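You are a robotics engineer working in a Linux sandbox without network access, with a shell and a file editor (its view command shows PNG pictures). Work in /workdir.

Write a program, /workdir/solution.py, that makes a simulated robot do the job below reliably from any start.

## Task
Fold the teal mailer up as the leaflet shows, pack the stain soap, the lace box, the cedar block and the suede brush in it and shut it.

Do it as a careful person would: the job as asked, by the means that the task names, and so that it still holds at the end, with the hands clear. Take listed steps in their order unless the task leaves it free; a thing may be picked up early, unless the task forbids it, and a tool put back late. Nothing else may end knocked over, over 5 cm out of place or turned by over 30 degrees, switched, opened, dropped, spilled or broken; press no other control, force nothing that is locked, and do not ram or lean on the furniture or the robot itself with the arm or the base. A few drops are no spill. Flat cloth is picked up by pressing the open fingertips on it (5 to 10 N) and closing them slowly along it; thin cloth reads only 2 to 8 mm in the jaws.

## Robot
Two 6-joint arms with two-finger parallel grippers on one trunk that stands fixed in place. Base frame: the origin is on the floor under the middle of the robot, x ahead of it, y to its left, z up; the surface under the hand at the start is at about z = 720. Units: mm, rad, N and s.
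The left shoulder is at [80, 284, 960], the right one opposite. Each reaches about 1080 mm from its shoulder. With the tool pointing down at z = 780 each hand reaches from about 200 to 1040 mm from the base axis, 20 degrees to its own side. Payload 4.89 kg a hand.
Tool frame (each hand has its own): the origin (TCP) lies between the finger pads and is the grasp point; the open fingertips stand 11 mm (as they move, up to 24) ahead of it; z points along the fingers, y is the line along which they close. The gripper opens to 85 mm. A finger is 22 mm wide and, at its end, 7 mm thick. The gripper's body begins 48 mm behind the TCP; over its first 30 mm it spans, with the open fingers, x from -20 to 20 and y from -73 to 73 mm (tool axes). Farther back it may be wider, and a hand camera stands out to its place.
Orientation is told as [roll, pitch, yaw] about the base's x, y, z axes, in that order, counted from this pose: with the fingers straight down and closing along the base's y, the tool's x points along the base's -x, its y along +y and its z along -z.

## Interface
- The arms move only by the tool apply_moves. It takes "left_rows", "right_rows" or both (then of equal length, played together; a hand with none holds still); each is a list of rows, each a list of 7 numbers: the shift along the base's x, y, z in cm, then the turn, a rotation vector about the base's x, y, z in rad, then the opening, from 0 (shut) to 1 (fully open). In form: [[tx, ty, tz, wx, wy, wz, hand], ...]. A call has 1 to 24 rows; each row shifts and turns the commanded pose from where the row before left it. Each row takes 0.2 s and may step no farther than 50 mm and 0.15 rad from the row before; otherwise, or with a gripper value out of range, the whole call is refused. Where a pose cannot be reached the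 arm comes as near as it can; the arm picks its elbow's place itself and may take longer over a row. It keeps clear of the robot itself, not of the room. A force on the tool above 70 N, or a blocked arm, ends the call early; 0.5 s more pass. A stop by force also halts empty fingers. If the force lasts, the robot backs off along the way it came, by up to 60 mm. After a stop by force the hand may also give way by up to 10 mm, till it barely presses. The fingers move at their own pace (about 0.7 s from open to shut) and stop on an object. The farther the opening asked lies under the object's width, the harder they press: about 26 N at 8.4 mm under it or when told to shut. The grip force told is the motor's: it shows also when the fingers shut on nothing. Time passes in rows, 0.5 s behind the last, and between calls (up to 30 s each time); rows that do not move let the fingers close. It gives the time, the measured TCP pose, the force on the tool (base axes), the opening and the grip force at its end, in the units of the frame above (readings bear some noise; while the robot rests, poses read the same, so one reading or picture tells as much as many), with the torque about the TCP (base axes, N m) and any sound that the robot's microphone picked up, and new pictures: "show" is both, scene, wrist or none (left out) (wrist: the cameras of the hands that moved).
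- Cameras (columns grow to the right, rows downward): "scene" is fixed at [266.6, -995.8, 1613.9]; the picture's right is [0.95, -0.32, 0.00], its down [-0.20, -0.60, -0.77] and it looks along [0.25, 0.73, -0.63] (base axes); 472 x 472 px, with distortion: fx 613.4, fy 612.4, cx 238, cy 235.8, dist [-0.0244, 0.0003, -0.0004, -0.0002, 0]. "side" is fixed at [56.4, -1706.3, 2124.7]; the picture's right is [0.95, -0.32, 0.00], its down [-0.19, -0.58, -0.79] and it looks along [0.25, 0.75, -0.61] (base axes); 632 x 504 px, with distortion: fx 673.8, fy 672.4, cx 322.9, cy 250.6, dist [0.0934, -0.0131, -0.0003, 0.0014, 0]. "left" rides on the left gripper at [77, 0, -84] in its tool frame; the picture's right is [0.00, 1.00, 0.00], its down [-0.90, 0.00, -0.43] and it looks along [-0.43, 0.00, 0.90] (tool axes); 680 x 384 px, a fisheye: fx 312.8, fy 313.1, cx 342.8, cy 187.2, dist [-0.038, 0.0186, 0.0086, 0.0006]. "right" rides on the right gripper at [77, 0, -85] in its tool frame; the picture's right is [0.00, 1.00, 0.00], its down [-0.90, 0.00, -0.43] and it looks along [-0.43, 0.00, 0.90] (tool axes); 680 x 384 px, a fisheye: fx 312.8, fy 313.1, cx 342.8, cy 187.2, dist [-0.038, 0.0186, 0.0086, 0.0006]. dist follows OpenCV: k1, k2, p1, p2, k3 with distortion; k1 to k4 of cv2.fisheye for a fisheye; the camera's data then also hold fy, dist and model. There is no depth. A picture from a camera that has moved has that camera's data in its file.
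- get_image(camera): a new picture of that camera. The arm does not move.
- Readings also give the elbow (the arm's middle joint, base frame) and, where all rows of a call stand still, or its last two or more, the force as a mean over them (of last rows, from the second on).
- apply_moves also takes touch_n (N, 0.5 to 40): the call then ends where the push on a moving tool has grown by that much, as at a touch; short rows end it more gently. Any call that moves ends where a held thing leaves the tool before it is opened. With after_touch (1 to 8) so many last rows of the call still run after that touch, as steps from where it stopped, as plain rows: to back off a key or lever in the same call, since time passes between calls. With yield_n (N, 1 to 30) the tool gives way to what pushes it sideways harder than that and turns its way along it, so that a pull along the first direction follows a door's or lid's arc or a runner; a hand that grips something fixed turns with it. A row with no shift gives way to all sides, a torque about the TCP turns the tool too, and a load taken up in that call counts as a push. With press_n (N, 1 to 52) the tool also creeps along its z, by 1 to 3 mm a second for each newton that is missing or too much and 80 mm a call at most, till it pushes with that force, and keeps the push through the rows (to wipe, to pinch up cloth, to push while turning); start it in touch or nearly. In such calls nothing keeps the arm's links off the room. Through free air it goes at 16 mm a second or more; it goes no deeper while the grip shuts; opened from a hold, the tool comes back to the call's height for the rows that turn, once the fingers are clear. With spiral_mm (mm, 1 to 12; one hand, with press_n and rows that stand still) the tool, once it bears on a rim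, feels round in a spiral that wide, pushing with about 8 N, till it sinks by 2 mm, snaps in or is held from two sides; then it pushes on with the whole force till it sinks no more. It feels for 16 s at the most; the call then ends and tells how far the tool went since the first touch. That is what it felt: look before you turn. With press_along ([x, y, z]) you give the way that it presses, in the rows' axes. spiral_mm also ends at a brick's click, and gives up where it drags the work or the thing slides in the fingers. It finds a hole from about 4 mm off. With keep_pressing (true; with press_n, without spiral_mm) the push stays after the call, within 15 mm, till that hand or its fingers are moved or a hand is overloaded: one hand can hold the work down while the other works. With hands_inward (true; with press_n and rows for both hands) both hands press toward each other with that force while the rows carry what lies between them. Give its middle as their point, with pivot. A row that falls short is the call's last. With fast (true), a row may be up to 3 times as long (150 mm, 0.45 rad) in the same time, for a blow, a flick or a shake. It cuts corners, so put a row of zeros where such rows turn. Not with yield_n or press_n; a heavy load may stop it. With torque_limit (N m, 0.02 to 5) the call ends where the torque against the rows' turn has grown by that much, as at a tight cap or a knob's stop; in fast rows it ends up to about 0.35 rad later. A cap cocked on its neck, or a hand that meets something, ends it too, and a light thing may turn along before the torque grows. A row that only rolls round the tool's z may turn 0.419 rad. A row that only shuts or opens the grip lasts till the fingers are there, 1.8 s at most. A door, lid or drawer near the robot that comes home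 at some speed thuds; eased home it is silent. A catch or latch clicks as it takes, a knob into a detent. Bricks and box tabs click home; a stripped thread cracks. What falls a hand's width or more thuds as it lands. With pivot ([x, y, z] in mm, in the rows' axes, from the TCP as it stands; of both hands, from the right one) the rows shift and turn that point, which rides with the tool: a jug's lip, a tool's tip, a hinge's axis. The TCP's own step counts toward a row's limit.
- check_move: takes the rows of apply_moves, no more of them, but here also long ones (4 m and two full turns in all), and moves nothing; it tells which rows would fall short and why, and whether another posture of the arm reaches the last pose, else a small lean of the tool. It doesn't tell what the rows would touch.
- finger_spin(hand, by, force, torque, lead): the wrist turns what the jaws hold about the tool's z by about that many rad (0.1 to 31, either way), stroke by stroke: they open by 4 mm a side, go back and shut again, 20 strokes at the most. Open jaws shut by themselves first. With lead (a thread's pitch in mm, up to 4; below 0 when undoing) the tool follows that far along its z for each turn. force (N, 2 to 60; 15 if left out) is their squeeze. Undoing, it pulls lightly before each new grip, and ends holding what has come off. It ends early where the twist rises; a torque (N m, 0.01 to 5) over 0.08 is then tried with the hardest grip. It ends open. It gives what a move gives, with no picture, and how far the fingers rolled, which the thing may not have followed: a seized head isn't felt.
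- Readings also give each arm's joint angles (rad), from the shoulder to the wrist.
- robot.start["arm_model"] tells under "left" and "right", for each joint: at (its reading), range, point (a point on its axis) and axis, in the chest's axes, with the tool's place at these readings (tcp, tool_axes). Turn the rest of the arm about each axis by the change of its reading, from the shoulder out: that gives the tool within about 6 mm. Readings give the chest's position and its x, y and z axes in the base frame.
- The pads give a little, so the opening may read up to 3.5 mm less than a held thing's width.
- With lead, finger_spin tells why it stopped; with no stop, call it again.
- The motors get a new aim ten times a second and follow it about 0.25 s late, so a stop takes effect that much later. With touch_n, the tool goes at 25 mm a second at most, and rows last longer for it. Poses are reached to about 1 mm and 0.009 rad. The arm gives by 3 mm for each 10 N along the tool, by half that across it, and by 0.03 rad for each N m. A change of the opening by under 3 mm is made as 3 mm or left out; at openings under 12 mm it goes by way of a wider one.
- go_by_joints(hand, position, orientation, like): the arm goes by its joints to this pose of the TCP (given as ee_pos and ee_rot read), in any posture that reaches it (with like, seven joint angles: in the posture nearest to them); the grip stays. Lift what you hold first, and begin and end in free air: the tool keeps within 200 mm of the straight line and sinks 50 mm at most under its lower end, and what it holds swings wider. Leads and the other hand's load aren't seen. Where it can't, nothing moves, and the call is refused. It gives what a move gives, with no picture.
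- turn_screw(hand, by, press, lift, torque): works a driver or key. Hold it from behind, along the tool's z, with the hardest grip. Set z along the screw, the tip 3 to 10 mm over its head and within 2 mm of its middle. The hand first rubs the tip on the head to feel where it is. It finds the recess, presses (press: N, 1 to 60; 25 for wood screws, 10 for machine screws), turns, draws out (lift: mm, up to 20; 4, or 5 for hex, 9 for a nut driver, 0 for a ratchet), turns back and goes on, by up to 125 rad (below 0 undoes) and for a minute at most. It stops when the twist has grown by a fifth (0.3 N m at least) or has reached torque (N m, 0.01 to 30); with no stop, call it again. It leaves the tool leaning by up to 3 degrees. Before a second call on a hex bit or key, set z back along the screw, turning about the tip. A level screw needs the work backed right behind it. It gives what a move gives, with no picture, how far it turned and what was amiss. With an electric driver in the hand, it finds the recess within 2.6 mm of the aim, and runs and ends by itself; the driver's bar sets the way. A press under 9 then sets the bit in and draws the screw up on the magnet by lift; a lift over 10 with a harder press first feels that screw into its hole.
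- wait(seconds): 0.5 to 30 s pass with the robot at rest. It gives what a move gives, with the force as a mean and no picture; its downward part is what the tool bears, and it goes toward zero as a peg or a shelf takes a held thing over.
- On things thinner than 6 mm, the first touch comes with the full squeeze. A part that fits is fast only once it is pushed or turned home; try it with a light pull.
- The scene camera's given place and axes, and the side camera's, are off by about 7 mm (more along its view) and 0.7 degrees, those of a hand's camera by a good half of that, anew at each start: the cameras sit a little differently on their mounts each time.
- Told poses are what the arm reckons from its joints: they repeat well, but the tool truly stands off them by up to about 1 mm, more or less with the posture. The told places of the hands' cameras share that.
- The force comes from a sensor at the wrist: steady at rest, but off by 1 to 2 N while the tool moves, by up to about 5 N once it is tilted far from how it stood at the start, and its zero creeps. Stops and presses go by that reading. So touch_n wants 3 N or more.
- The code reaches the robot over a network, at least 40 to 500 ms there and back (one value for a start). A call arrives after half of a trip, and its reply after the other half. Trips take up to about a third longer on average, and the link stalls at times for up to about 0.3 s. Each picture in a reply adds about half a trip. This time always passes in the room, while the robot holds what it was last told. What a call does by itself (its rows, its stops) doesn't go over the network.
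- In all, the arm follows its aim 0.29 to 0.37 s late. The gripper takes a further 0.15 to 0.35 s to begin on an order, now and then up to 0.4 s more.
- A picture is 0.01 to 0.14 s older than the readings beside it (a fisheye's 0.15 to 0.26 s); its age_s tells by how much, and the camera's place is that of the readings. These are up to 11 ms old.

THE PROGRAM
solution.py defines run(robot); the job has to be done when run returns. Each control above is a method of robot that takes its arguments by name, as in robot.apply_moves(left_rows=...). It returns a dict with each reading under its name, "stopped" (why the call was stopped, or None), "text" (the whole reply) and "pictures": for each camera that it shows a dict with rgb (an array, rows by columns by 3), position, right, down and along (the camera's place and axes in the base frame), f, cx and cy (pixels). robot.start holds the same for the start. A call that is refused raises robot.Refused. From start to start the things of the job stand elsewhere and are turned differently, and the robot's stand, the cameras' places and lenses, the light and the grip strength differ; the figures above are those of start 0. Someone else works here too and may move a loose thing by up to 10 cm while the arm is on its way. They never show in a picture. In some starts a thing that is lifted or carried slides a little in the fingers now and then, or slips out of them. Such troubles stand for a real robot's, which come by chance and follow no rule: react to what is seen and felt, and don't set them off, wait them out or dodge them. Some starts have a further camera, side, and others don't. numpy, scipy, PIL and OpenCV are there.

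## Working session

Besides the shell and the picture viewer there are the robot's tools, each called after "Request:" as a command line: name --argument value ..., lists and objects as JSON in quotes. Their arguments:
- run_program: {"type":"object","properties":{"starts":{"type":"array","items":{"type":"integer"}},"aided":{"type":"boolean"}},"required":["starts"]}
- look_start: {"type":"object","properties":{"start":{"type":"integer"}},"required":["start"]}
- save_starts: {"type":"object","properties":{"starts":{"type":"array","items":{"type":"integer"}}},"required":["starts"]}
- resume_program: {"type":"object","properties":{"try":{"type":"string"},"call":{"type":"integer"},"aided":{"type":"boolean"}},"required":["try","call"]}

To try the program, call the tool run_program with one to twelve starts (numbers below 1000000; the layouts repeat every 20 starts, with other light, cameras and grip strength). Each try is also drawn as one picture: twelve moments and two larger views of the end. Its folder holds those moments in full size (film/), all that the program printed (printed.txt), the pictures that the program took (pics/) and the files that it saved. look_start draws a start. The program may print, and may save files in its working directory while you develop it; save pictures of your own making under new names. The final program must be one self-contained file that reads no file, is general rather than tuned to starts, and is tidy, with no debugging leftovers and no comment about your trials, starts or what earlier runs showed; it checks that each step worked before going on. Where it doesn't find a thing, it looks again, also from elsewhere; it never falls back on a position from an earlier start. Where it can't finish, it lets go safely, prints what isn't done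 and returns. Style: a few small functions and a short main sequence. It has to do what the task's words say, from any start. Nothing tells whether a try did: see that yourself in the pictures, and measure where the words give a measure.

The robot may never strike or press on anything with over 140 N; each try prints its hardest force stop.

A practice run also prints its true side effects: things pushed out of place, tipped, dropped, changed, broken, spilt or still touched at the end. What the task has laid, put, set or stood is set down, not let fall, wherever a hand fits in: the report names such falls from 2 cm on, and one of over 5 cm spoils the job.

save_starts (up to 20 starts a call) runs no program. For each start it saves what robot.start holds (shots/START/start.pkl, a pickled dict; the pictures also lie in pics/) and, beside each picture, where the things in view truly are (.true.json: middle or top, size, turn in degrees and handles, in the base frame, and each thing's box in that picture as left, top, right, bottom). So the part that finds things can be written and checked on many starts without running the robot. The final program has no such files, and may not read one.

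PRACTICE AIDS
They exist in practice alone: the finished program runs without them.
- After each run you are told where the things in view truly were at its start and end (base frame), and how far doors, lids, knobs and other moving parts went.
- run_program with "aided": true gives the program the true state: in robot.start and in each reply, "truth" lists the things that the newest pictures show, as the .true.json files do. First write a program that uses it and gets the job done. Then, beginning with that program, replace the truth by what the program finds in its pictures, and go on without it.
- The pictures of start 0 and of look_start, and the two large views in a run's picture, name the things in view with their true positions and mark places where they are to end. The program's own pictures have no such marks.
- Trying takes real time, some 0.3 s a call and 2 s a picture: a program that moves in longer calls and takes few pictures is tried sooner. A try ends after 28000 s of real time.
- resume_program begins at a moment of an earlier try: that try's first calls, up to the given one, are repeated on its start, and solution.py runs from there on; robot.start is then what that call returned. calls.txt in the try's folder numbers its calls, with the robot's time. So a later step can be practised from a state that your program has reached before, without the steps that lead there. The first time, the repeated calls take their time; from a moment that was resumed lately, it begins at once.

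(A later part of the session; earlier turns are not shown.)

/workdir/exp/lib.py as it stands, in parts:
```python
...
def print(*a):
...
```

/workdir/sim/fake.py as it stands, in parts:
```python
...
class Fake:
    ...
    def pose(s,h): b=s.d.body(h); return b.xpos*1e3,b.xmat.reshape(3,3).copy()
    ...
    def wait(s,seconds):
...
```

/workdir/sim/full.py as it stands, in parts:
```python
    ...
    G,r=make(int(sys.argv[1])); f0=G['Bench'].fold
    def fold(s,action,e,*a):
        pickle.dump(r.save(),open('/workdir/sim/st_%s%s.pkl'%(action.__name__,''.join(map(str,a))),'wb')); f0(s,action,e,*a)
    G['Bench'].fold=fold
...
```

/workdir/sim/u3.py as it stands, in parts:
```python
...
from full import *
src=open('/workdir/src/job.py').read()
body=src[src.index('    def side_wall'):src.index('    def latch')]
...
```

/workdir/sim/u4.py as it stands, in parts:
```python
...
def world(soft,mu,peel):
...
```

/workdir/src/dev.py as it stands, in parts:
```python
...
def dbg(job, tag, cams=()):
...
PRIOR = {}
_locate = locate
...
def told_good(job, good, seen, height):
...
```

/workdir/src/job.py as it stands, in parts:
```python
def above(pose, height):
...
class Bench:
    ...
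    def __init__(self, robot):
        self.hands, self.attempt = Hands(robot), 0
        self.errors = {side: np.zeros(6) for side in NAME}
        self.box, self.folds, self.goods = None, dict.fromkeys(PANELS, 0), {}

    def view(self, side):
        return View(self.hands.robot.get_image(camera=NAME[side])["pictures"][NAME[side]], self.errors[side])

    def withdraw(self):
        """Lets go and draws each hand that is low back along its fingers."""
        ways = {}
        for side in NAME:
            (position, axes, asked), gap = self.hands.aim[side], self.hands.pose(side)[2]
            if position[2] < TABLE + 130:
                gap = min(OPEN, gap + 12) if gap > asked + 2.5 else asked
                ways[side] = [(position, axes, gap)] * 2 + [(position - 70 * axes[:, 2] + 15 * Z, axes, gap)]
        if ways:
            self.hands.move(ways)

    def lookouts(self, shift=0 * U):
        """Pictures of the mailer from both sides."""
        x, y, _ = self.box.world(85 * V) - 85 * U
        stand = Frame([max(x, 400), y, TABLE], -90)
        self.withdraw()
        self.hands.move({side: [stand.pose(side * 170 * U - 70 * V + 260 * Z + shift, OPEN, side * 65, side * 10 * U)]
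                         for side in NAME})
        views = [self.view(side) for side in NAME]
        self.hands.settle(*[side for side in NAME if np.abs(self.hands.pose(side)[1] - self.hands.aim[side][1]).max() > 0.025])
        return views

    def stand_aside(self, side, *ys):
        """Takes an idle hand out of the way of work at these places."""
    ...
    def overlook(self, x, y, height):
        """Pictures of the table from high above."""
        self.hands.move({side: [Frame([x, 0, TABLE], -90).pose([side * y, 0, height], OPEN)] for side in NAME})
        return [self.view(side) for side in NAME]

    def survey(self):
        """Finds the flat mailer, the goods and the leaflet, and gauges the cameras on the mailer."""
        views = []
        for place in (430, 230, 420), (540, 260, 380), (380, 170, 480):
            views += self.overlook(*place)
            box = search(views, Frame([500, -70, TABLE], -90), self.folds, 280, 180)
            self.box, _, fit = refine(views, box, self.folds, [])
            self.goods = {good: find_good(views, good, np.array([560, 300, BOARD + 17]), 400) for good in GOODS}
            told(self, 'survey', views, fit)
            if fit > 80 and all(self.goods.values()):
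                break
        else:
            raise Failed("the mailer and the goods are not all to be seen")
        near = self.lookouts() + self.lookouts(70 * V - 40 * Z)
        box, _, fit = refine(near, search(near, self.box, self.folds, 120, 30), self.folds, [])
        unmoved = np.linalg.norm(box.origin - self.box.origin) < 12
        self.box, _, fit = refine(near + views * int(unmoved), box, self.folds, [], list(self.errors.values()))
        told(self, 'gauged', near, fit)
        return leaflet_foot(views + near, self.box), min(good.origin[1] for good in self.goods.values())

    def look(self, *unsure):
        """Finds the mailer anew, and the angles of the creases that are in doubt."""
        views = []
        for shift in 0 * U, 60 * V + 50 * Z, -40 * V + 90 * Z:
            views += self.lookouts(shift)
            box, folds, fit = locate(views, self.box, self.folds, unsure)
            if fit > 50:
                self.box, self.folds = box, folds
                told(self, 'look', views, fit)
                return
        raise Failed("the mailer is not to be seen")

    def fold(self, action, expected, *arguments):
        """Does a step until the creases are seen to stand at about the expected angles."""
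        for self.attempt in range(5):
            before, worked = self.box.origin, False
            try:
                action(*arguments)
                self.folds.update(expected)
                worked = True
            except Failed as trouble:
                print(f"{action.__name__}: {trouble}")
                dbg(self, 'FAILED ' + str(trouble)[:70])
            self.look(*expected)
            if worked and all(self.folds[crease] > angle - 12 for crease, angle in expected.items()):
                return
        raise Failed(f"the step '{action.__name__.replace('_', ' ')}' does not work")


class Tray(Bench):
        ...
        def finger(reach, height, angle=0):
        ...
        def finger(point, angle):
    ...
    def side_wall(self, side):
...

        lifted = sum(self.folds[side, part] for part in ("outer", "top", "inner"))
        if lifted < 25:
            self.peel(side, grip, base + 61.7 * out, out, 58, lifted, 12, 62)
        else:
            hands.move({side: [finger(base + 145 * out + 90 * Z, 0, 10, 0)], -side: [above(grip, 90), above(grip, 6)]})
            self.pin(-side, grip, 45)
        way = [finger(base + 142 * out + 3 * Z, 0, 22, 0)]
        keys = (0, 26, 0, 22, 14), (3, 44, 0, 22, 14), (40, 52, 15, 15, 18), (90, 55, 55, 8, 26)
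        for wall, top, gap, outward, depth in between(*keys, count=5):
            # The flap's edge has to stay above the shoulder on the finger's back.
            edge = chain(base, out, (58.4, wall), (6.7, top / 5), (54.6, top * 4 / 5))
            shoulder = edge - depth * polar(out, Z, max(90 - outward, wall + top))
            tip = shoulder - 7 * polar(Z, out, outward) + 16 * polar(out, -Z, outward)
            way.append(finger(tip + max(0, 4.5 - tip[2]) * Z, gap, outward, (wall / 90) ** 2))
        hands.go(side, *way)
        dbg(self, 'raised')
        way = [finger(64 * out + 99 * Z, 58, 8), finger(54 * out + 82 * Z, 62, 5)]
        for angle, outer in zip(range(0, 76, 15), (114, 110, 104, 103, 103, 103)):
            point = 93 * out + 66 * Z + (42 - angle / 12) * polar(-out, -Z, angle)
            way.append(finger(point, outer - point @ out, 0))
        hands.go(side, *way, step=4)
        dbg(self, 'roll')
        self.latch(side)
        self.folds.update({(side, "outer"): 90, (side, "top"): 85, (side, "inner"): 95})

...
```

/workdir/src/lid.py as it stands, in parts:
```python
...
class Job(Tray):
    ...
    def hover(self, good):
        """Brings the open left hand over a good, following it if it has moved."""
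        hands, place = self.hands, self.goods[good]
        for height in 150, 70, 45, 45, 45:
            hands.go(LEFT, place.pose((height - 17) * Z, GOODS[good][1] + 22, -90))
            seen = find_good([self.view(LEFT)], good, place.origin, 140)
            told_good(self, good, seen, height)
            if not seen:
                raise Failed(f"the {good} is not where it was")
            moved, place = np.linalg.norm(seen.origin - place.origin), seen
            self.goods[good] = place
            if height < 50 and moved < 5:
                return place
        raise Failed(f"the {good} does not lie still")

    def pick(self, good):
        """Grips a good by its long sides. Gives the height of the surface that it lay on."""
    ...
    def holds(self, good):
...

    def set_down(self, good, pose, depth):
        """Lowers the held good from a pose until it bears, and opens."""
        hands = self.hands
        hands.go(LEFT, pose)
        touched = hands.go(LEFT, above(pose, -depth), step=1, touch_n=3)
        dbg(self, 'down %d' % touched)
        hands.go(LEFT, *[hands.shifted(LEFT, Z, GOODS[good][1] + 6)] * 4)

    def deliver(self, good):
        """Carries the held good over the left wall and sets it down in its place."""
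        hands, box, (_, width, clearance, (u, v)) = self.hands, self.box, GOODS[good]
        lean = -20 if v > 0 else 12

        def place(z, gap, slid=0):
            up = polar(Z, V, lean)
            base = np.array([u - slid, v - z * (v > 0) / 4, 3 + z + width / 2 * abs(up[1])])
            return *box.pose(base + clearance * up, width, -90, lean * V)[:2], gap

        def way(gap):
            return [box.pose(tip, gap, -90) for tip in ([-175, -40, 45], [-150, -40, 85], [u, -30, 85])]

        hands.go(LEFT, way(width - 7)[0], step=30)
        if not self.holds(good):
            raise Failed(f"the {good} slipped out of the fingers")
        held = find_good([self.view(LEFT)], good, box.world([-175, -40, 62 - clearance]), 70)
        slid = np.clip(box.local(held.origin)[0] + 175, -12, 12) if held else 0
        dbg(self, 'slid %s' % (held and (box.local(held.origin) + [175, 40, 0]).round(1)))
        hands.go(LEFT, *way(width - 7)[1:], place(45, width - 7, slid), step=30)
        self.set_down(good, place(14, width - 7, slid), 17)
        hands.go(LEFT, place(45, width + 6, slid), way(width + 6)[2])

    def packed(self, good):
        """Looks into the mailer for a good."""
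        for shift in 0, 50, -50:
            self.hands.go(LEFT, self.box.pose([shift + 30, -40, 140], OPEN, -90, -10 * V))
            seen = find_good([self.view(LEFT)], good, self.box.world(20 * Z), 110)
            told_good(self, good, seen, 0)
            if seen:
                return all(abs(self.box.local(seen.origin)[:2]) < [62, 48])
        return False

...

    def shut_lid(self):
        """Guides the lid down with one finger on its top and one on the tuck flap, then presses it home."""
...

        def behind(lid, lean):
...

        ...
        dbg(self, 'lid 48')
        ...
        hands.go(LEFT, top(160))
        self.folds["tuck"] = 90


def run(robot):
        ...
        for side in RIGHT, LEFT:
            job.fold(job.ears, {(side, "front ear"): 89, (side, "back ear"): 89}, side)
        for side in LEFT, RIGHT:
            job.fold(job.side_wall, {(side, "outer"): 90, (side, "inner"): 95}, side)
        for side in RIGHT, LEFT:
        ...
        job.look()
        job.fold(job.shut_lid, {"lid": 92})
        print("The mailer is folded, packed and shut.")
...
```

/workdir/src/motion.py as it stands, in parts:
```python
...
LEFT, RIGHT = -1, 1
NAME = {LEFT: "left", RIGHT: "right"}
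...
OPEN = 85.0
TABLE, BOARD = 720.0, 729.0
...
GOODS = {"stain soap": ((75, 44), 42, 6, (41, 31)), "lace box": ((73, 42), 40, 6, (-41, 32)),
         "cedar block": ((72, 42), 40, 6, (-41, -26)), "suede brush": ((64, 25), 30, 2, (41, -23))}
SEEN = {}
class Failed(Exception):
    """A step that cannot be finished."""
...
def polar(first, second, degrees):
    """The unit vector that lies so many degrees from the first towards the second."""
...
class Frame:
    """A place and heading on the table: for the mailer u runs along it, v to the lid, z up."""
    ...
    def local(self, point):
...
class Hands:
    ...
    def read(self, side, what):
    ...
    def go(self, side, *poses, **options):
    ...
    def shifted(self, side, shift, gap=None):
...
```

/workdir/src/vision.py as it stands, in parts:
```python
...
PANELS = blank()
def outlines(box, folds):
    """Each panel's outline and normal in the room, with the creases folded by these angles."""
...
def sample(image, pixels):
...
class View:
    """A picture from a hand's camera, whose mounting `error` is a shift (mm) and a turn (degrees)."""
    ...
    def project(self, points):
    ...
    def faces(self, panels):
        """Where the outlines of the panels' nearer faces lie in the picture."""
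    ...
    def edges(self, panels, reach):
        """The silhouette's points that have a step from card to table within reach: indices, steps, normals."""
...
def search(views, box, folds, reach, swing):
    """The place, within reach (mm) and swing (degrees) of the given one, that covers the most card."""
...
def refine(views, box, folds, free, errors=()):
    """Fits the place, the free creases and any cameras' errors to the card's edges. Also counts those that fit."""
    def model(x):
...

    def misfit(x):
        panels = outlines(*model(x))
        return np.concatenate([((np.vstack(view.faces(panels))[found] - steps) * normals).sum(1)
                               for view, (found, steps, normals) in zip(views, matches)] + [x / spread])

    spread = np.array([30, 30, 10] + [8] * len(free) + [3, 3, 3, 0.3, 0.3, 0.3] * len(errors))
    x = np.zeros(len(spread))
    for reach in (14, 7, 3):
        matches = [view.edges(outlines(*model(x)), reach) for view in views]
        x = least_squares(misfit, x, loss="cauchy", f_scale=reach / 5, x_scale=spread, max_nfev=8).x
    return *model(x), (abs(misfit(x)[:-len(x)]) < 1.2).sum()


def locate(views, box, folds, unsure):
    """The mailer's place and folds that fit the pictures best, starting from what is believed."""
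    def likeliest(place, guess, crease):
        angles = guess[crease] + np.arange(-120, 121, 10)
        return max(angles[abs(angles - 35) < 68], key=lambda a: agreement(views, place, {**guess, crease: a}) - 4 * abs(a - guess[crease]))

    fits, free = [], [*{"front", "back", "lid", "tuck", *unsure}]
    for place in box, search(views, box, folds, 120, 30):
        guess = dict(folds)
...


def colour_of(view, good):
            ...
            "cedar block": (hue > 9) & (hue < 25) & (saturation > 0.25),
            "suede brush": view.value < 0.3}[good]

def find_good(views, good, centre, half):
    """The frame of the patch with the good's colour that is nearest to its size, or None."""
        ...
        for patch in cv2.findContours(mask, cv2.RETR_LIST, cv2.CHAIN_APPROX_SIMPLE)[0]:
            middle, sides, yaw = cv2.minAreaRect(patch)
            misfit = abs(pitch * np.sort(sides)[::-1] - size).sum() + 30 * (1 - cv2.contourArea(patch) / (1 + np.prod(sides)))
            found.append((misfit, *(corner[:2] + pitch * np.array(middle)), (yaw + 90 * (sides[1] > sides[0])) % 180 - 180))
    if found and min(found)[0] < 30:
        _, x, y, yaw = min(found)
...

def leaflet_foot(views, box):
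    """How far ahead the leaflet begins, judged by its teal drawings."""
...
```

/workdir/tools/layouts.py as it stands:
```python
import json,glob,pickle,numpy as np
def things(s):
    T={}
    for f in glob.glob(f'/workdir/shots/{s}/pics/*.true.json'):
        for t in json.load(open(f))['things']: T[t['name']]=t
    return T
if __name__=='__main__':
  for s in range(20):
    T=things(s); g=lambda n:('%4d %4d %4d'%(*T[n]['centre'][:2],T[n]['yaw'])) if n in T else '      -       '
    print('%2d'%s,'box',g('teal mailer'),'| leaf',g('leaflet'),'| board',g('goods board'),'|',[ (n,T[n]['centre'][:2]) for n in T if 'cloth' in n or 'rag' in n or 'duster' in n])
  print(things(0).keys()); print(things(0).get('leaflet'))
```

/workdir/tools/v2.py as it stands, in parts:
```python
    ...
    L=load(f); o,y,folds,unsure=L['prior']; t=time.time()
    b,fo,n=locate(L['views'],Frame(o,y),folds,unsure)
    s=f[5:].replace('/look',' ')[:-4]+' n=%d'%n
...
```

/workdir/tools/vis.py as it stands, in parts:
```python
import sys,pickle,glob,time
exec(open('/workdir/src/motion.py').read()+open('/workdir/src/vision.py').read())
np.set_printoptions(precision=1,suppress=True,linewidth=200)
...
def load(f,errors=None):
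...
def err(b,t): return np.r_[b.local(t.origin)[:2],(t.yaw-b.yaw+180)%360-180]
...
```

```bash
cd /workdir && python3 - <<'E'
def sub(f,*pairs):
    s=open(f).read()
    for a,b in pairs:
        assert s.count(a)==1,(f,a,s.count(a))
        s=s.replace(a,b)
    open(f,'w').write(s)
sub('src/vision.py',
 ("[3, 3, 3, 0.3, 0.3, 0.3] * len(errors)","[3, 3, 5, 0.3, 0.3, 0.3] * len(errors)"),
 ("def locate(views, box, folds, unsure):","def locate(views, box, folds, loose, unsure=()):"),
 ('''    fits, free = [], [*{"front", "back", "lid", "tuck", *unsure}]\n''','''    fits, free = [], [crease for crease in PANELS if crease in (*loose, *unsure)]\n'''),
 ('''"suede brush": view.value < 0.3}''','''"suede brush": (view.value < 0.3) & (view.tint < 0.03)}'''),
 ('''(yaw + 90 * (sides[1] > sides[0])) % 180 - 180))''','''(yaw + 90 * (sides[1] > sides[0]) + 135) % 180 - 135))'''),
 ('''            middle, sides, yaw = cv2.minAreaRect(patch)
            misfit = abs(pitch * np.sort(sides)[::-1] - size).sum() + 30 * (1 - cv2.contourArea(patch) / (1 + np.prod(sides)))
''','''            middle, sides, yaw = cv2.minAreaRect(patch)
            filled = -cv2.contourArea(patch, oriented=True) / (1 + np.prod(sides))
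            misfit = abs(pitch * np.sort(sides)[::-1] - size).sum() + 30 * (1 - filled)
'''),
 ('''def leaflet_foot(''','''def slid_by(view, good, top):
    """How far a held good lies off the middle of the jaws, judged by the far end of its top."""
    along, across = np.arange(10, 65), np.arange(-9, 10)
    spots = top.world(along[:, None, None] * U + across[:, None] * V)
    covered = along[sample(np.float32(colour_of(view, good)), view.project(spots)).mean(1) > 0.3]
    return covered[-1] - GOODS[good][0][0] / 2 if len(covered) else 0


def leaflet_foot('''))
sub('src/job.py',
 ('''dict.fromkeys(PANELS, 0), {}
''','''dict.fromkeys(PANELS, 0), {}
        self.loose = {"front", "back", "lid", "tuck"}
'''),
 ('''    def withdraw(self):''','''    def pictures(self, *sides):
        self.hands.wait(0.5)
        return [self.view(side) for side in sides]

    def withdraw(self):'''),
 ('''        views = [self.view(side) for side in NAME]
        self.hands.settle''','''        views = self.pictures(*NAME)
        self.hands.settle'''),
 ('''        return [self.view(side) for side in NAME]

    def survey''','''        return self.pictures(*NAME)

    def survey'''),
 ("near = self.lookouts() + self.lookouts(70 * V - 40 * Z)","near = self.lookouts(150 * V - 30 * Z) + self.lookouts()"),
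 ("locate(views, self.box, self.folds, unsure)","locate(views, self.box, self.folds, self.loose, unsure)"),
 ("def fold(self, action, expected, *arguments):","def fold(self, action, expected, *arguments, slack=12):"),
 ("before, worked = self.box.origin, False","worked = False"),
 ('''> angle - 12 for crease, angle in expected.items()):
''','''> angle - slack for crease, angle in expected.items()):
                self.folds.update({crease: angle for crease, angle in expected.items() if crease not in self.loose})
'''),
 ("(3, 44, 0, 22, 14), (40, 52, 15, 15, 18), (90, 55, 55, 8, 26)","(0, 44, 0, 38, 32), (40, 38, 15, 28, 32), (90, 38, 55, 8, 26)"),
 ("[finger(64 * out + 99 * Z, 58, 8), finger(54 * out + 82 * Z, 62, 5)]","[finger(82 * out + 92 * Z, 58, 8), finger(66 * out + 88 * Z, 58, 8), finger(55 * out + 78 * Z, 62, 5)]"),
 ('''        self.folds.update({(side, "outer"): 90, (side, "top"): 85, (side, "inner"): 95})''',
  '''        self.folds.update({(side, "top"): 92, "front": 90, "back": 90})
        self.loose -= {"front", "back"}'''))
s=open('src/lid.py').read()
a=s.index("    def set_down"); b=s.index("    def shut_lid")
s=s[:a]+'''    def set_down(self, good, pose, depth):
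        """Lowers the held good from a pose until it bears, and opens."""
        hands = self.hands
        hands.go(LEFT, pose)
        touched = hands.go(LEFT, above(pose, -depth), step=1, touch_n=3)
        dbg(self, 'down %d' % touched)
        hands.go(LEFT, *[hands.shifted(LEFT, Z, GOODS[good][1] + 6)] * 4)

    def put_back(self, good):
        """Returns a good that is still held to where it lay."""
        hands, place, gap = self.hands, self.goods[good], GOODS[good][1] - 7
        hands.go(LEFT, hands.shifted(LEFT, (TABLE + 110 - hands.aim[LEFT][0][2]) * Z), place.pose(70 * Z, gap, -90))
        self.set_down(good, place.pose(5 * Z, gap, -90), 35)

    def follow(self):
        """Lets the idle right hand's camera tell whether the mailer has been moved."""
        views = self.pictures(RIGHT)
        box, _, fit = locate(views, self.box, self.folds, self.loose)
        dbg(self, 'follow n=%d %s' % (fit, self.box.local(box.origin)[:2]))
        if fit > 50 and np.linalg.norm(box.origin - self.box.origin) > 12:
            self.box = box

    def deliver(self, good):
        """Carries the held good over the left wall and sets it down in its place."""
        hands, (_, width, clearance, (u, v)) = self.hands, GOODS[good]
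        lean, grip = -20 if v > 0 else 12, width - 7

        def upright(*tip, gap=grip):
            return self.box.pose(tip, gap, -90)

        def tilted(z, gap=grip):
            up = polar(Z, V, lean)
            base = np.array([u - slid, v - z * (v > 0) / 4, 3 + z + width / 2 * abs(up[1])])
            return *self.box.pose(base + clearance * up, width, -90, lean * V)[:2], gap

        def carry(*poses):
            hands.go(LEFT, *poses, step=30)
            if not self.holds(good):
                raise Failed(f"the {good} slipped out of the fingers")

        carry(upright(-175, -40, 42))
        top = Frame(self.box.world([-175, -40, 59 - clearance]), self.box.yaw)
        slid = np.clip(slid_by(*self.pictures(LEFT), good, top), -20, 20)
        dbg(self, 'slid %.1f' % slid)
        self.follow()
        carry(upright(-175, -40, 42), upright(-160, -40, 85), upright(u - slid, -30, 85), tilted(45))
        self.set_down(good, tilted(14), 17)
        hands.go(LEFT, tilted(45, width + 6), upright(u, -30, 85, gap=width + 6))

    def packed(self, good):
        """Looks into the mailer for a good, which has to lie clear of the flaps' way."""
        for shift in 0, 50, -50:
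            self.hands.go(LEFT, self.box.pose([shift - 10, -40, 140], OPEN, -90, -10 * V))
            seen = find_good(self.pictures(LEFT), good, self.box.world(20 * Z), 110)
            told_good(self, good, seen, 0)
            if seen:
                self.goods[good] = seen
                return all(abs(self.box.local(seen.origin)[:2]) < [62, 48])
        return False

    def seek(self, good):
        """Searches the table for a good that has gone astray."""
        for x, y in (430, 230), (540, 330), (380, 170):
            seen = find_good(self.overlook(x, y, 380), good, np.array([560, 200, BOARD + 13]), 400)
            told_good(self, good, seen, 380)
            if seen:
                self.goods[good] = seen
                return
        raise Failed(f"the {good} is not to be seen")

    def pack(self, good):
        hands = self.hands
        for _ in range(5):
            try:
                self.stand_aside(RIGHT, self.box.origin[1])
                hands.go(LEFT, self.box.pose([-200, -60, 170], OPEN, -90))
                self.pick(good)
                self.deliver(good)
            except Failed as trouble:
                print(f"pack: {trouble}")
                dbg(self, 'FAILED ' + str(trouble)[:70])
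                if self.holds(good) and hands.aim[LEFT][2] < GOODS[good][1]:
                    self.put_back(good)
                self.withdraw()
                hands.go(LEFT, self.box.pose([-200, -60, 170], OPEN, -90))
            if self.packed(good):
                return
            self.seek(good)
            self.look()
        raise Failed(f"the {good} cannot be packed")

'''+s[b:]
open('src/lid.py','w').write(s)
sub('src/lid.py',
 ("find_good([self.view(LEFT)], good, place.origin, 140)","find_good(self.pictures(LEFT), good, place.origin, 140)"),
 ('''(side, "back ear"): 89}, side)''','''(side, "back ear"): 89}, side, slack=25)'''),
 ('''(side, "inner"): 95}, side)''','''(side, "inner"): 88}, side)'''),
 ('''job.fold(job.shut_lid, {"lid": 92})''','''job.fold(job.shut_lid, {"lid": 90, "tuck": 90})'''),
 ('''        self.folds["tuck"] = 90\n''',''))
sub('src/dev.py',
 ('''def locate(views, box, folds, unsure):
    PRIOR.update(prior=(box.origin, box.yaw, dict(folds), unsure)); return _locate(views, box, folds, unsure)''',
  '''def locate(views, box, folds, loose, unsure=()):
    PRIOR.update(prior=(box.origin, box.yaw, dict(folds), unsure), loose=set(loose)); return _locate(views, box, folds, loose, unsure)'''))
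sub('tools/v2.py',("b,fo,n=locate(L['views'],Frame(o,y),folds,unsure)","""loose=L.get('loose',{'front','back','lid','tuck'})
    if '038' in f: loose={'lid','tuck'}; folds.update(front=90,back=90); folds.update({(s,'top'):92 for s in(-1,1) if folds[s,'top']>50}); folds.update({(s,'inner'):88 for s in(-1,1) if folds[s,'top']>50})
    b,fo,n=locate(L['views'],Frame(o,y),folds,loose,unsure)"""))
E
python3 tools/v2.py '038*' | cut -c1-200
cat > tools/v3.py <<'E'
exec(open('/workdir/tools/vis.py').read())
import json
for f in sorted(glob.glob('runs/038*/look*.pkl')):
    L=pickle.load(open(f,'rb'))
    if L['tag']!='good': continue
    L=load(f); g=L['good']; s=find_good(L['views'],g,L['centre'],L['half']); t=L['truth'].get(g)
    print(f[-7:-4],g[:5],s and ((s.origin-t['centre'])[:2],round(s.yaw),round(SEEN[g])),end='; ')
L=load(('038*',8)); box=Frame(*L['box'])
for n,g in zip(('332','354','376','398'),GOODS):
    p=glob.glob('runs/038*/pics/%s_left.png'%n)[0]; c=json.load(open(p[:-3]+'json')); c={k:np.array(v) if isinstance(v,list) else v for k,v in c.items()}; c['rgb']=cv2.imread(p)[...,::-1].copy()
    print(g,slid_by(View(c,L['errors'][-1]),g,Frame(box.world([-175,-40,62-GOODS[g][2]]),box.yaw)))
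E
python3 tools/v3.py
```

```text
038_start14 000 n=373 err [-0.2 -0.8  0. ] was [-0.2 -9.6  0.1] LOW=90/90 F90 B90 L-2 0.9s
038_start14 001 n=289 err [-0.4 -0.   0.4] was [ -0.4 -10.7   0.2] ROW=90/90 RWT=92/84 RIW=88/95 F90 B90 L-2 0.9s
038_start14 002 n=225 err [-0.  -2.6  0.2] was [ -0.1 -10.5   0.2] TF=14/24 RLW=96/100 RWT=92/84 F90 B90 L-1 0.9s
038_start14 003 n=265 err [-0.4 -0.1 -0.1] was [-0.5  0.1 -0. ] LLW=89/93 RWT=92/84 RIW=88/95 F90 B90 L-2 0.9s
038_start14 004 n=268 err [ 0.5 -1.7  0.6] was [ 0.2 -1.2  0.5] TF=64/66 RWT=92/84 RIW=88/95 F90 B90 L-17 0.8s
038_start14 021 n=286 err [ 0.3 -1.2  0.5] was [ 0.2 -1.1  0.5] RWT=92/84 F90 B90 L-17 0.7s
038_start14 022 n=217 err [-0.2 -0.7  0.5] was [-0.4 -5.6 -0.2] LID=189/? LBE=96/90 RLW=95/104 RWT=92/84 RIW=88/95 F90 B90 L189 0.7s
005 stain (array([ 0.6, -0.3]), -68, 4); 006 stain (array([ 0.8, -0.3]), -68, 4); 007 stain (array([0.3, 1.2]), -69, 7); 008 stain (array([-1.2, -1.2]), -95, 6); 009 lace  (array([-0. , -0.6]), -74, 6); 010 lace  (array([0.1, 0.1]), -74, 5); 011 lace  (array([0.1, 0.3]), -74, 5); 012 lace  (array([-0.6, -1.7]), -93, 7); 013 cedar (array([0.1, 0.9]), -68, 5); 014 cedar (array([0.4, 1.2]), -68, 4); 015 cedar (array([0.5, 2. ]), -68, 5); 016 cedar (array([-0.5, -1.1]), -95, 7); 017 suede (array([-0.2, -0.2]), -75, 14); 018 suede (array([0.1, 0.3]), -75, 11); 019 suede (array([-0.4,  1.5]), -75, 8); 020 suede (array([-1.1,  1.3]), -94, 15); stain soap 2.5
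lace box 2.5
cedar block 2.0
suede brush 1.0
```

```bash
cd /workdir && python3 - <<'E'
s=open('src/vision.py').read()
a=s.index("    def misfit(x):"); b=s.index("def locate")
s=s[:a]+'''    def misfit(x):
        panels = outlines(*model(x))
        return np.concatenate([((np.vstack(view.faces(panels))[found] - steps) * normals).sum(1)
                               for view, (found, steps, normals) in zip(views, matches)])

    def cost(x):
        off = misfit(x) * 5 / reach
        return np.r_[np.sign(off) * np.sqrt(np.log1p(off ** 2)), x / spread]

    spread = np.array([30, 30, 10] + [SP] * len(free) + list(PW * np.array([4, 4, 6, 0.4, 0.4, 0.4])) * len(errors))
    x = np.zeros(len(spread))
    for reach in (14, 7, 3):
        matches = [view.edges(outlines(*model(x)), reach) for view in views]
        x = least_squares(cost, x, x_scale=spread, max_nfev=8).x
    return *model(x), (abs(misfit(x)) < 1.2).sum()


'''+s[b:]
open('src/vision.py','w').write(s)
E
cat > tools/v4.py <<'E'
exec(open('/workdir/tools/vis.py').read())
SP=5
for PW in map(float,sys.argv[1:]):
  for st in (1,14,15,2,4,6):
    E={-1:np.zeros(6),1:np.zeros(6)}; D='035_start%d'%st
    A=load((D,0),E); B=load((D,1),E); fo=dict.fromkeys(PANELS,0)
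    box,_,_=refine(B['views'],search(B['views'],Frame(*A['box']),fo,120,30),fo,[])
    box,_,n=refine(B['views']+A['views'],box,fo,[],list(E.values()))
    es=[err(box,B['tbox'])]; s=''
    for k in range(2,9):
        if not glob.glob('runs/%s/look%03d.pkl'%(D,k)): break
        L=load((D,k),E); o,y,folds,unsure=L['prior']; b,f,n=locate(L['views'],Frame(o,y),folds,{'front','back','lid','tuck'},unsure); es.append(err(b,L['tbox']))
        s+=' '.join(' %.0f/%.0f'%(f[c],L['tf'][c]) for c in unsure if c in L['tf'])
    es=np.array(es); print(PW,st,'mean',es.mean(0),'max',abs(es).max(0),E[-1],E[1],s,flush=True)
E
(python3 tools/v4.py 1 .4 > out/1.txt 2>&1 &) ; time python3 tools/v4.py .2 .1 > out/2.txt; sleep 5; cat out/1.txt out/2.txt | sed 's/  */ /g'
```

```text
1.0 1 mean [-0.1 1.3 -0.1] max [0.8 3.2 0.4] [-4.6 4.8 3.8 0.3 0.3 0. ] [ 3.1 3.7 -0.3 -0.2 -0.3 0.1] 79/79 91/92 90/87 92/91 90/89
1.0 14 mean [-0.3 0.8 -0.1] max [2.2 1.6 0.4] [ 5.5 1.7 8.8 0.2 -0.5 -0. ] [-0.1 -0.5 5.4 -0.2 0.2 -0.2] 80/80 91/92 94/89 86/91 92/89
1.0 15 mean [-0.6 0.1 -0. ] max [1.4 1.7 0.4] [ 2.2 -0.9 -2.9 0.3 0.4 -0.3] [ 2.3 1.5 2.6 -0.5 -0.5 -0.1] 84/80 87/91 92/88 91/90 89/89
1.0 2 mean [-0.8 0.6 -0.1] max [0.9 1.2 0.2] [-0.1 1.2 -9.5 0.1 0. 0.3] [-0.7 3.9 1.7 0.2 -0.1 0.1] 80/81
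1.0 4 mean [0.2 0.9 0.1] max [0.6 1.4 0.3] [-4.9 2.3 5.7 0. 0.4 0.3] [ 2.5 5.6 4.2 0.2 0.1 -0.1] 77/77
1.0 6 mean [ 0.6 2.9 -0.8] max [1.5 3.8 1.2] [-6.3 1.9 5.4 0.1 0.5 -0.5] [ 0.5 5.7 -2.3 0.5 0.1 -0.8] -1/0 79/79 94/91 91/87 87/93 89/88
0.4 1 mean [ 0.1 1.1 -0.1] max [0.8 3. 0.4] [-4.1 4.2 4. 0.3 0.2 -0. ] [ 2.6 3.8 -0.2 -0.2 -0.3 0.1] 79/79 91/92 90/87 92/91 90/89
0.4 14 mean [-0.2 1.1 -0.1] max [2.4 1.8 0.4] [ 5. 1.5 8.7 0.2 -0.4 -0. ] [ 0.3 -0.2 5.3 -0.1 0.2 -0.2] 80/80 92/92 90/89 85/91 92/89
0.4 15 mean [-0.6 0. -0. ] max [1.4 1.6 0.4] [ 2.4 -1.2 -2.8 0.3 0.3 -0.3] [ 1.7 1.8 2.6 -0.5 -0.4 -0.1] 84/80 87/91 93/88 90/90 90/89
0.4 2 mean [-0.9 0.6 -0.1] max [0.9 1.2 0.2] [ 0.1 1.1 -9.4 0.1 -0. 0.3] [-0.8 3.5 1.7 0.1 -0.1 0.1] 80/81
0.4 4 mean [0. 0.8 0.1] max [0.4 1.3 0.4] [-4.3 2.4 5.9 -0. 0.3 0.3] [ 2.3 5. 4.3 0.2 0.1 -0.1] 77/77
0.4 6 mean [-0.1 3. -0.6] max [0.7 4. 1. ] [-5.7 2.1 6. 0.1 0.4 -0.4] [ 1.1 4.4 -2.4 0.4 0. -0.6] 0/0 79/79 94/91 91/87 87/93 89/88
0.2 1 mean [ 0.2 0.8 -0.2] max [1. 2.5 0.4] [-3.2 3.4 4.1 0.2 0.2 -0. ] [ 1.5 3.6 -0. -0.2 -0.2 0.1] 80/79 91/92 90/87 92/91 90/89
0.2 14 mean [-0.2 1.2 -0.2] max [2.5 1.9 0.4] [ 3.8 1. 8.5 0.1 -0.3 0. ] [ 0.8 0.2 5.1 -0.1 0.2 -0.2] 80/80 92/92 90/89 84/91 91/89
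0.2 15 mean [-0.7 0.1 -0.1] max [1.5 1.7 0.4] [ 2.7 -1.5 -2.6 0.2 0.3 -0.3] [ 0.9 2.4 2.4 -0.4 -0.3 -0. ] 84/80 89/91 92/88 85/90 90/89
0.2 2 mean [-1. 0.4 -0.1] max [1.1 1.1 0.2] [ 0.3 0.8 -9.1 0.1 -0.1 0.2] [-0.9 2.9 1.7 0.1 -0.1 0.1] 81/81
0.2 4 mean [-0.2 0.6 0.2] max [0.6 1.1 0.4] [-3.4 2.5 6. -0. 0.2 0.2] [ 1.8 3.8 4.5 0. 0.1 -0.1] 77/77
0.2 6 mean [-1. 2.8 -0.4] max [1.4 3.9 0.8] [-4.5 2.3 6.7 0. 0.2 -0.2] [ 1.3 2.7 -2.4 0.2 -0. -0.4] 0/0 79/79 94/91 92/87 87/93 90/88
0.1 1 mean [ 0.4 0.8 -0.2] max [1.2 2.5 0.4] [-2. 2.1 4.3 0. 0.1 -0. ] [ 0.8 3.3 0.2 -0.3 -0.1 0.1] 80/79 91/92 92/87 92/91 91/89
0.1 14 mean [-0.5 1.4 -0.2] max [2.8 2.6 0.4] [ 1.8 0.8 7.8 0.1 -0.1 0. ] [ 1.1 0.5 4.7 -0.1 0.1 -0.1] 80/80 94/92 89/89 83/91 92/89
0.1 15 mean [-1.4 0.1 -0. ] max [2.6 2.5 0.3] [ 2.4 -1.4 -2.2 0.2 0.2 -0.2] [-0. 2.4 1.8 -0.3 -0.2 -0. ] 84/80 90/91 90/88 85/90 90/89
0.1 2 mean [-1.3 0.3 -0.1] max [1.3 1. 0.2] [ 0.4 0.5 -8.4 0. -0.1 0.2] [-1. 1.9 1.6 -0. -0.1 0. ] 81/81
0.1 4 mean [-0.3 0.4 0.2] max [0.7 0.9 0.5] [-2.1 2.2 5.9 -0.1 0.1 0.2] [ 1.4 2.7 4.1 -0.1 0.1 -0. ] 78/77
0.1 6 mean [-1.2 2.3 -0.2] max [1.6 3.5 0.6] [-2.8 2.1 6.4 -0.1 0. -0.1] [ 0.6 1.4 -1.9 0.1 -0. -0.2] -0/0 79/79 94/91 91/87 87/93 90/88
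real	1m53.028s
user	1m52.998s
sys	0m0.140s
```

```bash
cd /workdir && sed -i 's/\[SP\] \* len(free) + list(PW \* np.array(\[4, 4, 6, 0.4, 0.4, 0.4\])) \* len(errors)/[5] * len(free) + [1, 1, 1.5, 0.1, 0.1, 0.1] * len(errors)/' src/vision.py && grep -n "spread =" src/vision.py && (python3 tools/v2.py '038*' | cut -c1-200 > out/1.txt &) ; sed -i "s/def fold(s,action,e,\*a):/def fold(s,action,e,*a,**k):/; s/f0(s,action,e,\*a)/f0(s,action,e,*a,**k)/" sim/full.py; time python3 sim/full.py 2 2>&1 | grep -v -E "^  (pushed|peeled|over|raised|roll|palm|stain|lace|cedar|suede|surface|lifted)" | cut -c1-150 | sed 's/  */ /g' | head -70; cat out/1.txt
```

```text
149:    spread = np.array([30, 30, 10] + [5] * len(free) + [1, 1, 1.5, 0.1, 0.1, 0.1] * len(errors))
survey#0 t=2 n=412 at [ 338 -194] -124 err [-0.3 -4.3] 0.2 st[ 3 -3] la[ 3 -2] ce[ 3 -1] su[ 4 -2]
gauged#0 t=7 n=1660 at [ 335 -191] -124 err [-0. 0.1] -0.0 cams [ 1.2 -1.5 2.2 0.3 0.1 -0.2] [ 2.4 -0.9 2.4 0.4 0.1 -0.2] foot 662/?
look#0 t=45 n=599 at [ 336 -195] -124 err [-0.2 0.4] -0.0 moved [3 1] FW=78/78
look#0 t=61 n=586 at [ 316 -214] -90 err [0. 0.3] -0.0 moved [ 0 -1]
look#0 t=99 n=584 at [ 312 -210] -92 err [-0. 0.4] -0.0 moved [-4 -2] BW=34/34 TF=22/22
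look#0 t=120 n=584 at [ 311 -208] -92 err [0. 0.4] -0.0 moved [-1 -1] BW=38/37 TF=21/20
look#0 t=141 n=584 at [ 309 -207] -92 err [0. 0.3] -0.0 moved [-2 -2] BW=40/40 TF=21/19
look#0 t=170 n=552 at [ 305 -205] -93 err [-0. 0.1] -0.0 moved [-1 -4] BW=74/73
look#0 t=182 n=546 at [ 469 -214] -90 err [0. 0.5] -0.0 moved [ 0 -1]
look#0 t=212 n=583 at [ 469 -211] -88 err [-0. 0.7] -0.1 moved [-3 0] RFE=92/86 RBE=86/86
look#0 t=241 n=577 at [ 469 -223] -92 err [0.1 0.7] -0.1 moved [13 0] LFE=90/88 LBE=64/70
 STOP t=266 force
side_wall: force
 FAILED force t=267 |l [-74 25 62] F[1 0 7] g41 |r [29 -3 7] F[-3 0 48] g20 |box [-1.7 1.2] -0.2 
look#0 t=271 n=456 at [ 463 -243] -88 err [-0.1 0.9] -0.2 moved [20 -7] LBE=89/70 LOW=62/53 LWT=0/5 LIW=32/36 RBE=89/84 DRIFT 2.3
 STOP t=286 force
side_wall: force
 FAILED force t=288 |l [-82 25 54] F[-4 -1 16] g39 |r [29 -3 8] F[-7 1 41] g20 |box [-1.4 1. ] -0.1 
look#0 t=292 n=459 at [ 463 -243] -88 err [-0.1 0.7] -0.1 moved [0 0] LBE=89/71 LOW=61/55 LWT=0/5 LIW=58/58 RFE=89/84 RBE=89/83 DRIFT 3.7
 STOP t=307 force
side_wall: force
 FAILED force t=309 |l [-82 25 52] F[-4 -1 16] g42 |r [28 -2 8] F[-10 3 42] g20 |box [-2.7 0.7] 0.1 
look#0 t=313 n=495 at [ 462 -241] -88 err [0.1 0.5] -0.0 moved [-2 0] LBE=89/71 LOW=56/55 LWT=0/5 LIW=65/60 RFE=89/83 RBE=89/83 DRIFT 4.0
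 STOP t=328 force
side_wall: force
 FAILED force t=330 |l [-81 25 52] F[-4 -1 16] g42 |r [28 -3 8] F[-9 1 41] g20 |box [-2.6 0.6] 0.2 
look#0 t=334 n=492 at [ 461 -239] -88 err [0.1 0.6] -0.0 moved [-2 -1] LBE=89/71 LOW=56/55 LWT=0/5 LIW=66/61 RFE=89/83 RBE=89/82 DRIFT 3.2
 STOP t=349 force
side_wall: force
 FAILED force t=350 |l [-81 25 52] F[-4 0 17] g42 |r [28 -3 8] F[-10 0 43] g20 |box [-2.4 0.7] 0.2 
look#0 t=355 n=490 at [ 461 -237] -87 err [-0. 0.5] -0.1 moved [-2 0] LBE=89/71 LOW=56/55 LWT=0/5 LIW=66/61 RFE=89/82 RBE=89/82 DRIFT 3.6
Not finished: the step 'side wall' does not work.
 HIT ('raised', 'right cam', 'tuck flap') 1.1
 HIT ('raised', 'right acoup', 'tuck flap') 5.4
 HIT ('raised', 'lid', 'right acoup') 1.0
 HIT ('over', 'right acoup', 'right front ear') 0.8
 HIT ('over', 'left bcoup', 'left front ear') 0.5
 HIT ('peeled', 'left inner wall', 'left bfol') 1.0
038_start14 000 n=373 err [-0.2 -0.8  0. ] was [-0.2 -9.6  0.1] LOW=90/90 F90 B90 L-2 0.9s
038_start14 001 n=288 err [-0.4  0.   0.3] was [ -0.4 -10.7   0.2] ROW=90/90 RWT=92/84 RIW=88/95 F90 B90 L-2 0.9s
038_start14 002 n=266 err [ 0.  -2.5  0.2] was [ -0.1 -10.5   0.2] RLW=94/100 RWT=92/84 F90 B90 L-2 1.0s
038_start14 003 n=266 err [-0.5 -0.2 -0.1] was [-0.5  0.1 -0. ] LLW=90/93 RWT=92/84 RIW=88/95 F90 B90 L-2 1.4s
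038_start14 004 n=255 err [ 0.6 -1.4  0.7] was [ 0.2 -1.2  0.5] TF=65/66 RWT=92/84 RIW=88/95 F90 B90 L-18 0.8s
038_start14 021 n=287 err [ 0.2 -1.4  0.5] was [ 0.2 -1.1  0.5] RWT=92/84 F90 B90 L-17 0.6s
038_start14 022 n=305 err [-0.2 -0.1  0.6] was [-0.4 -5.6 -0.2] LID=114/? LBE=96/90 RLW=95/104 RWT=92/84 RIW=88/95 F90 B90 L114 0.8s
real	0m56.231s
user	0m56.722s
sys	0m0.094s
```

```bash
cd /workdir && sed -i 's/, side, slack=25)/, side)/' src/lid.py && sed -i 's/, \*arguments, slack=12):/, *arguments):/; s/angle - slack for/angle - 12 for/' src/job.py && cat > exp/f1.py <<'E'
ONLY=('LIW','LOW','LWT','RIW','ROW','RWT')
DBG={'raised':('right','left')}
E
./mk f1
```

```text
(no output)
```

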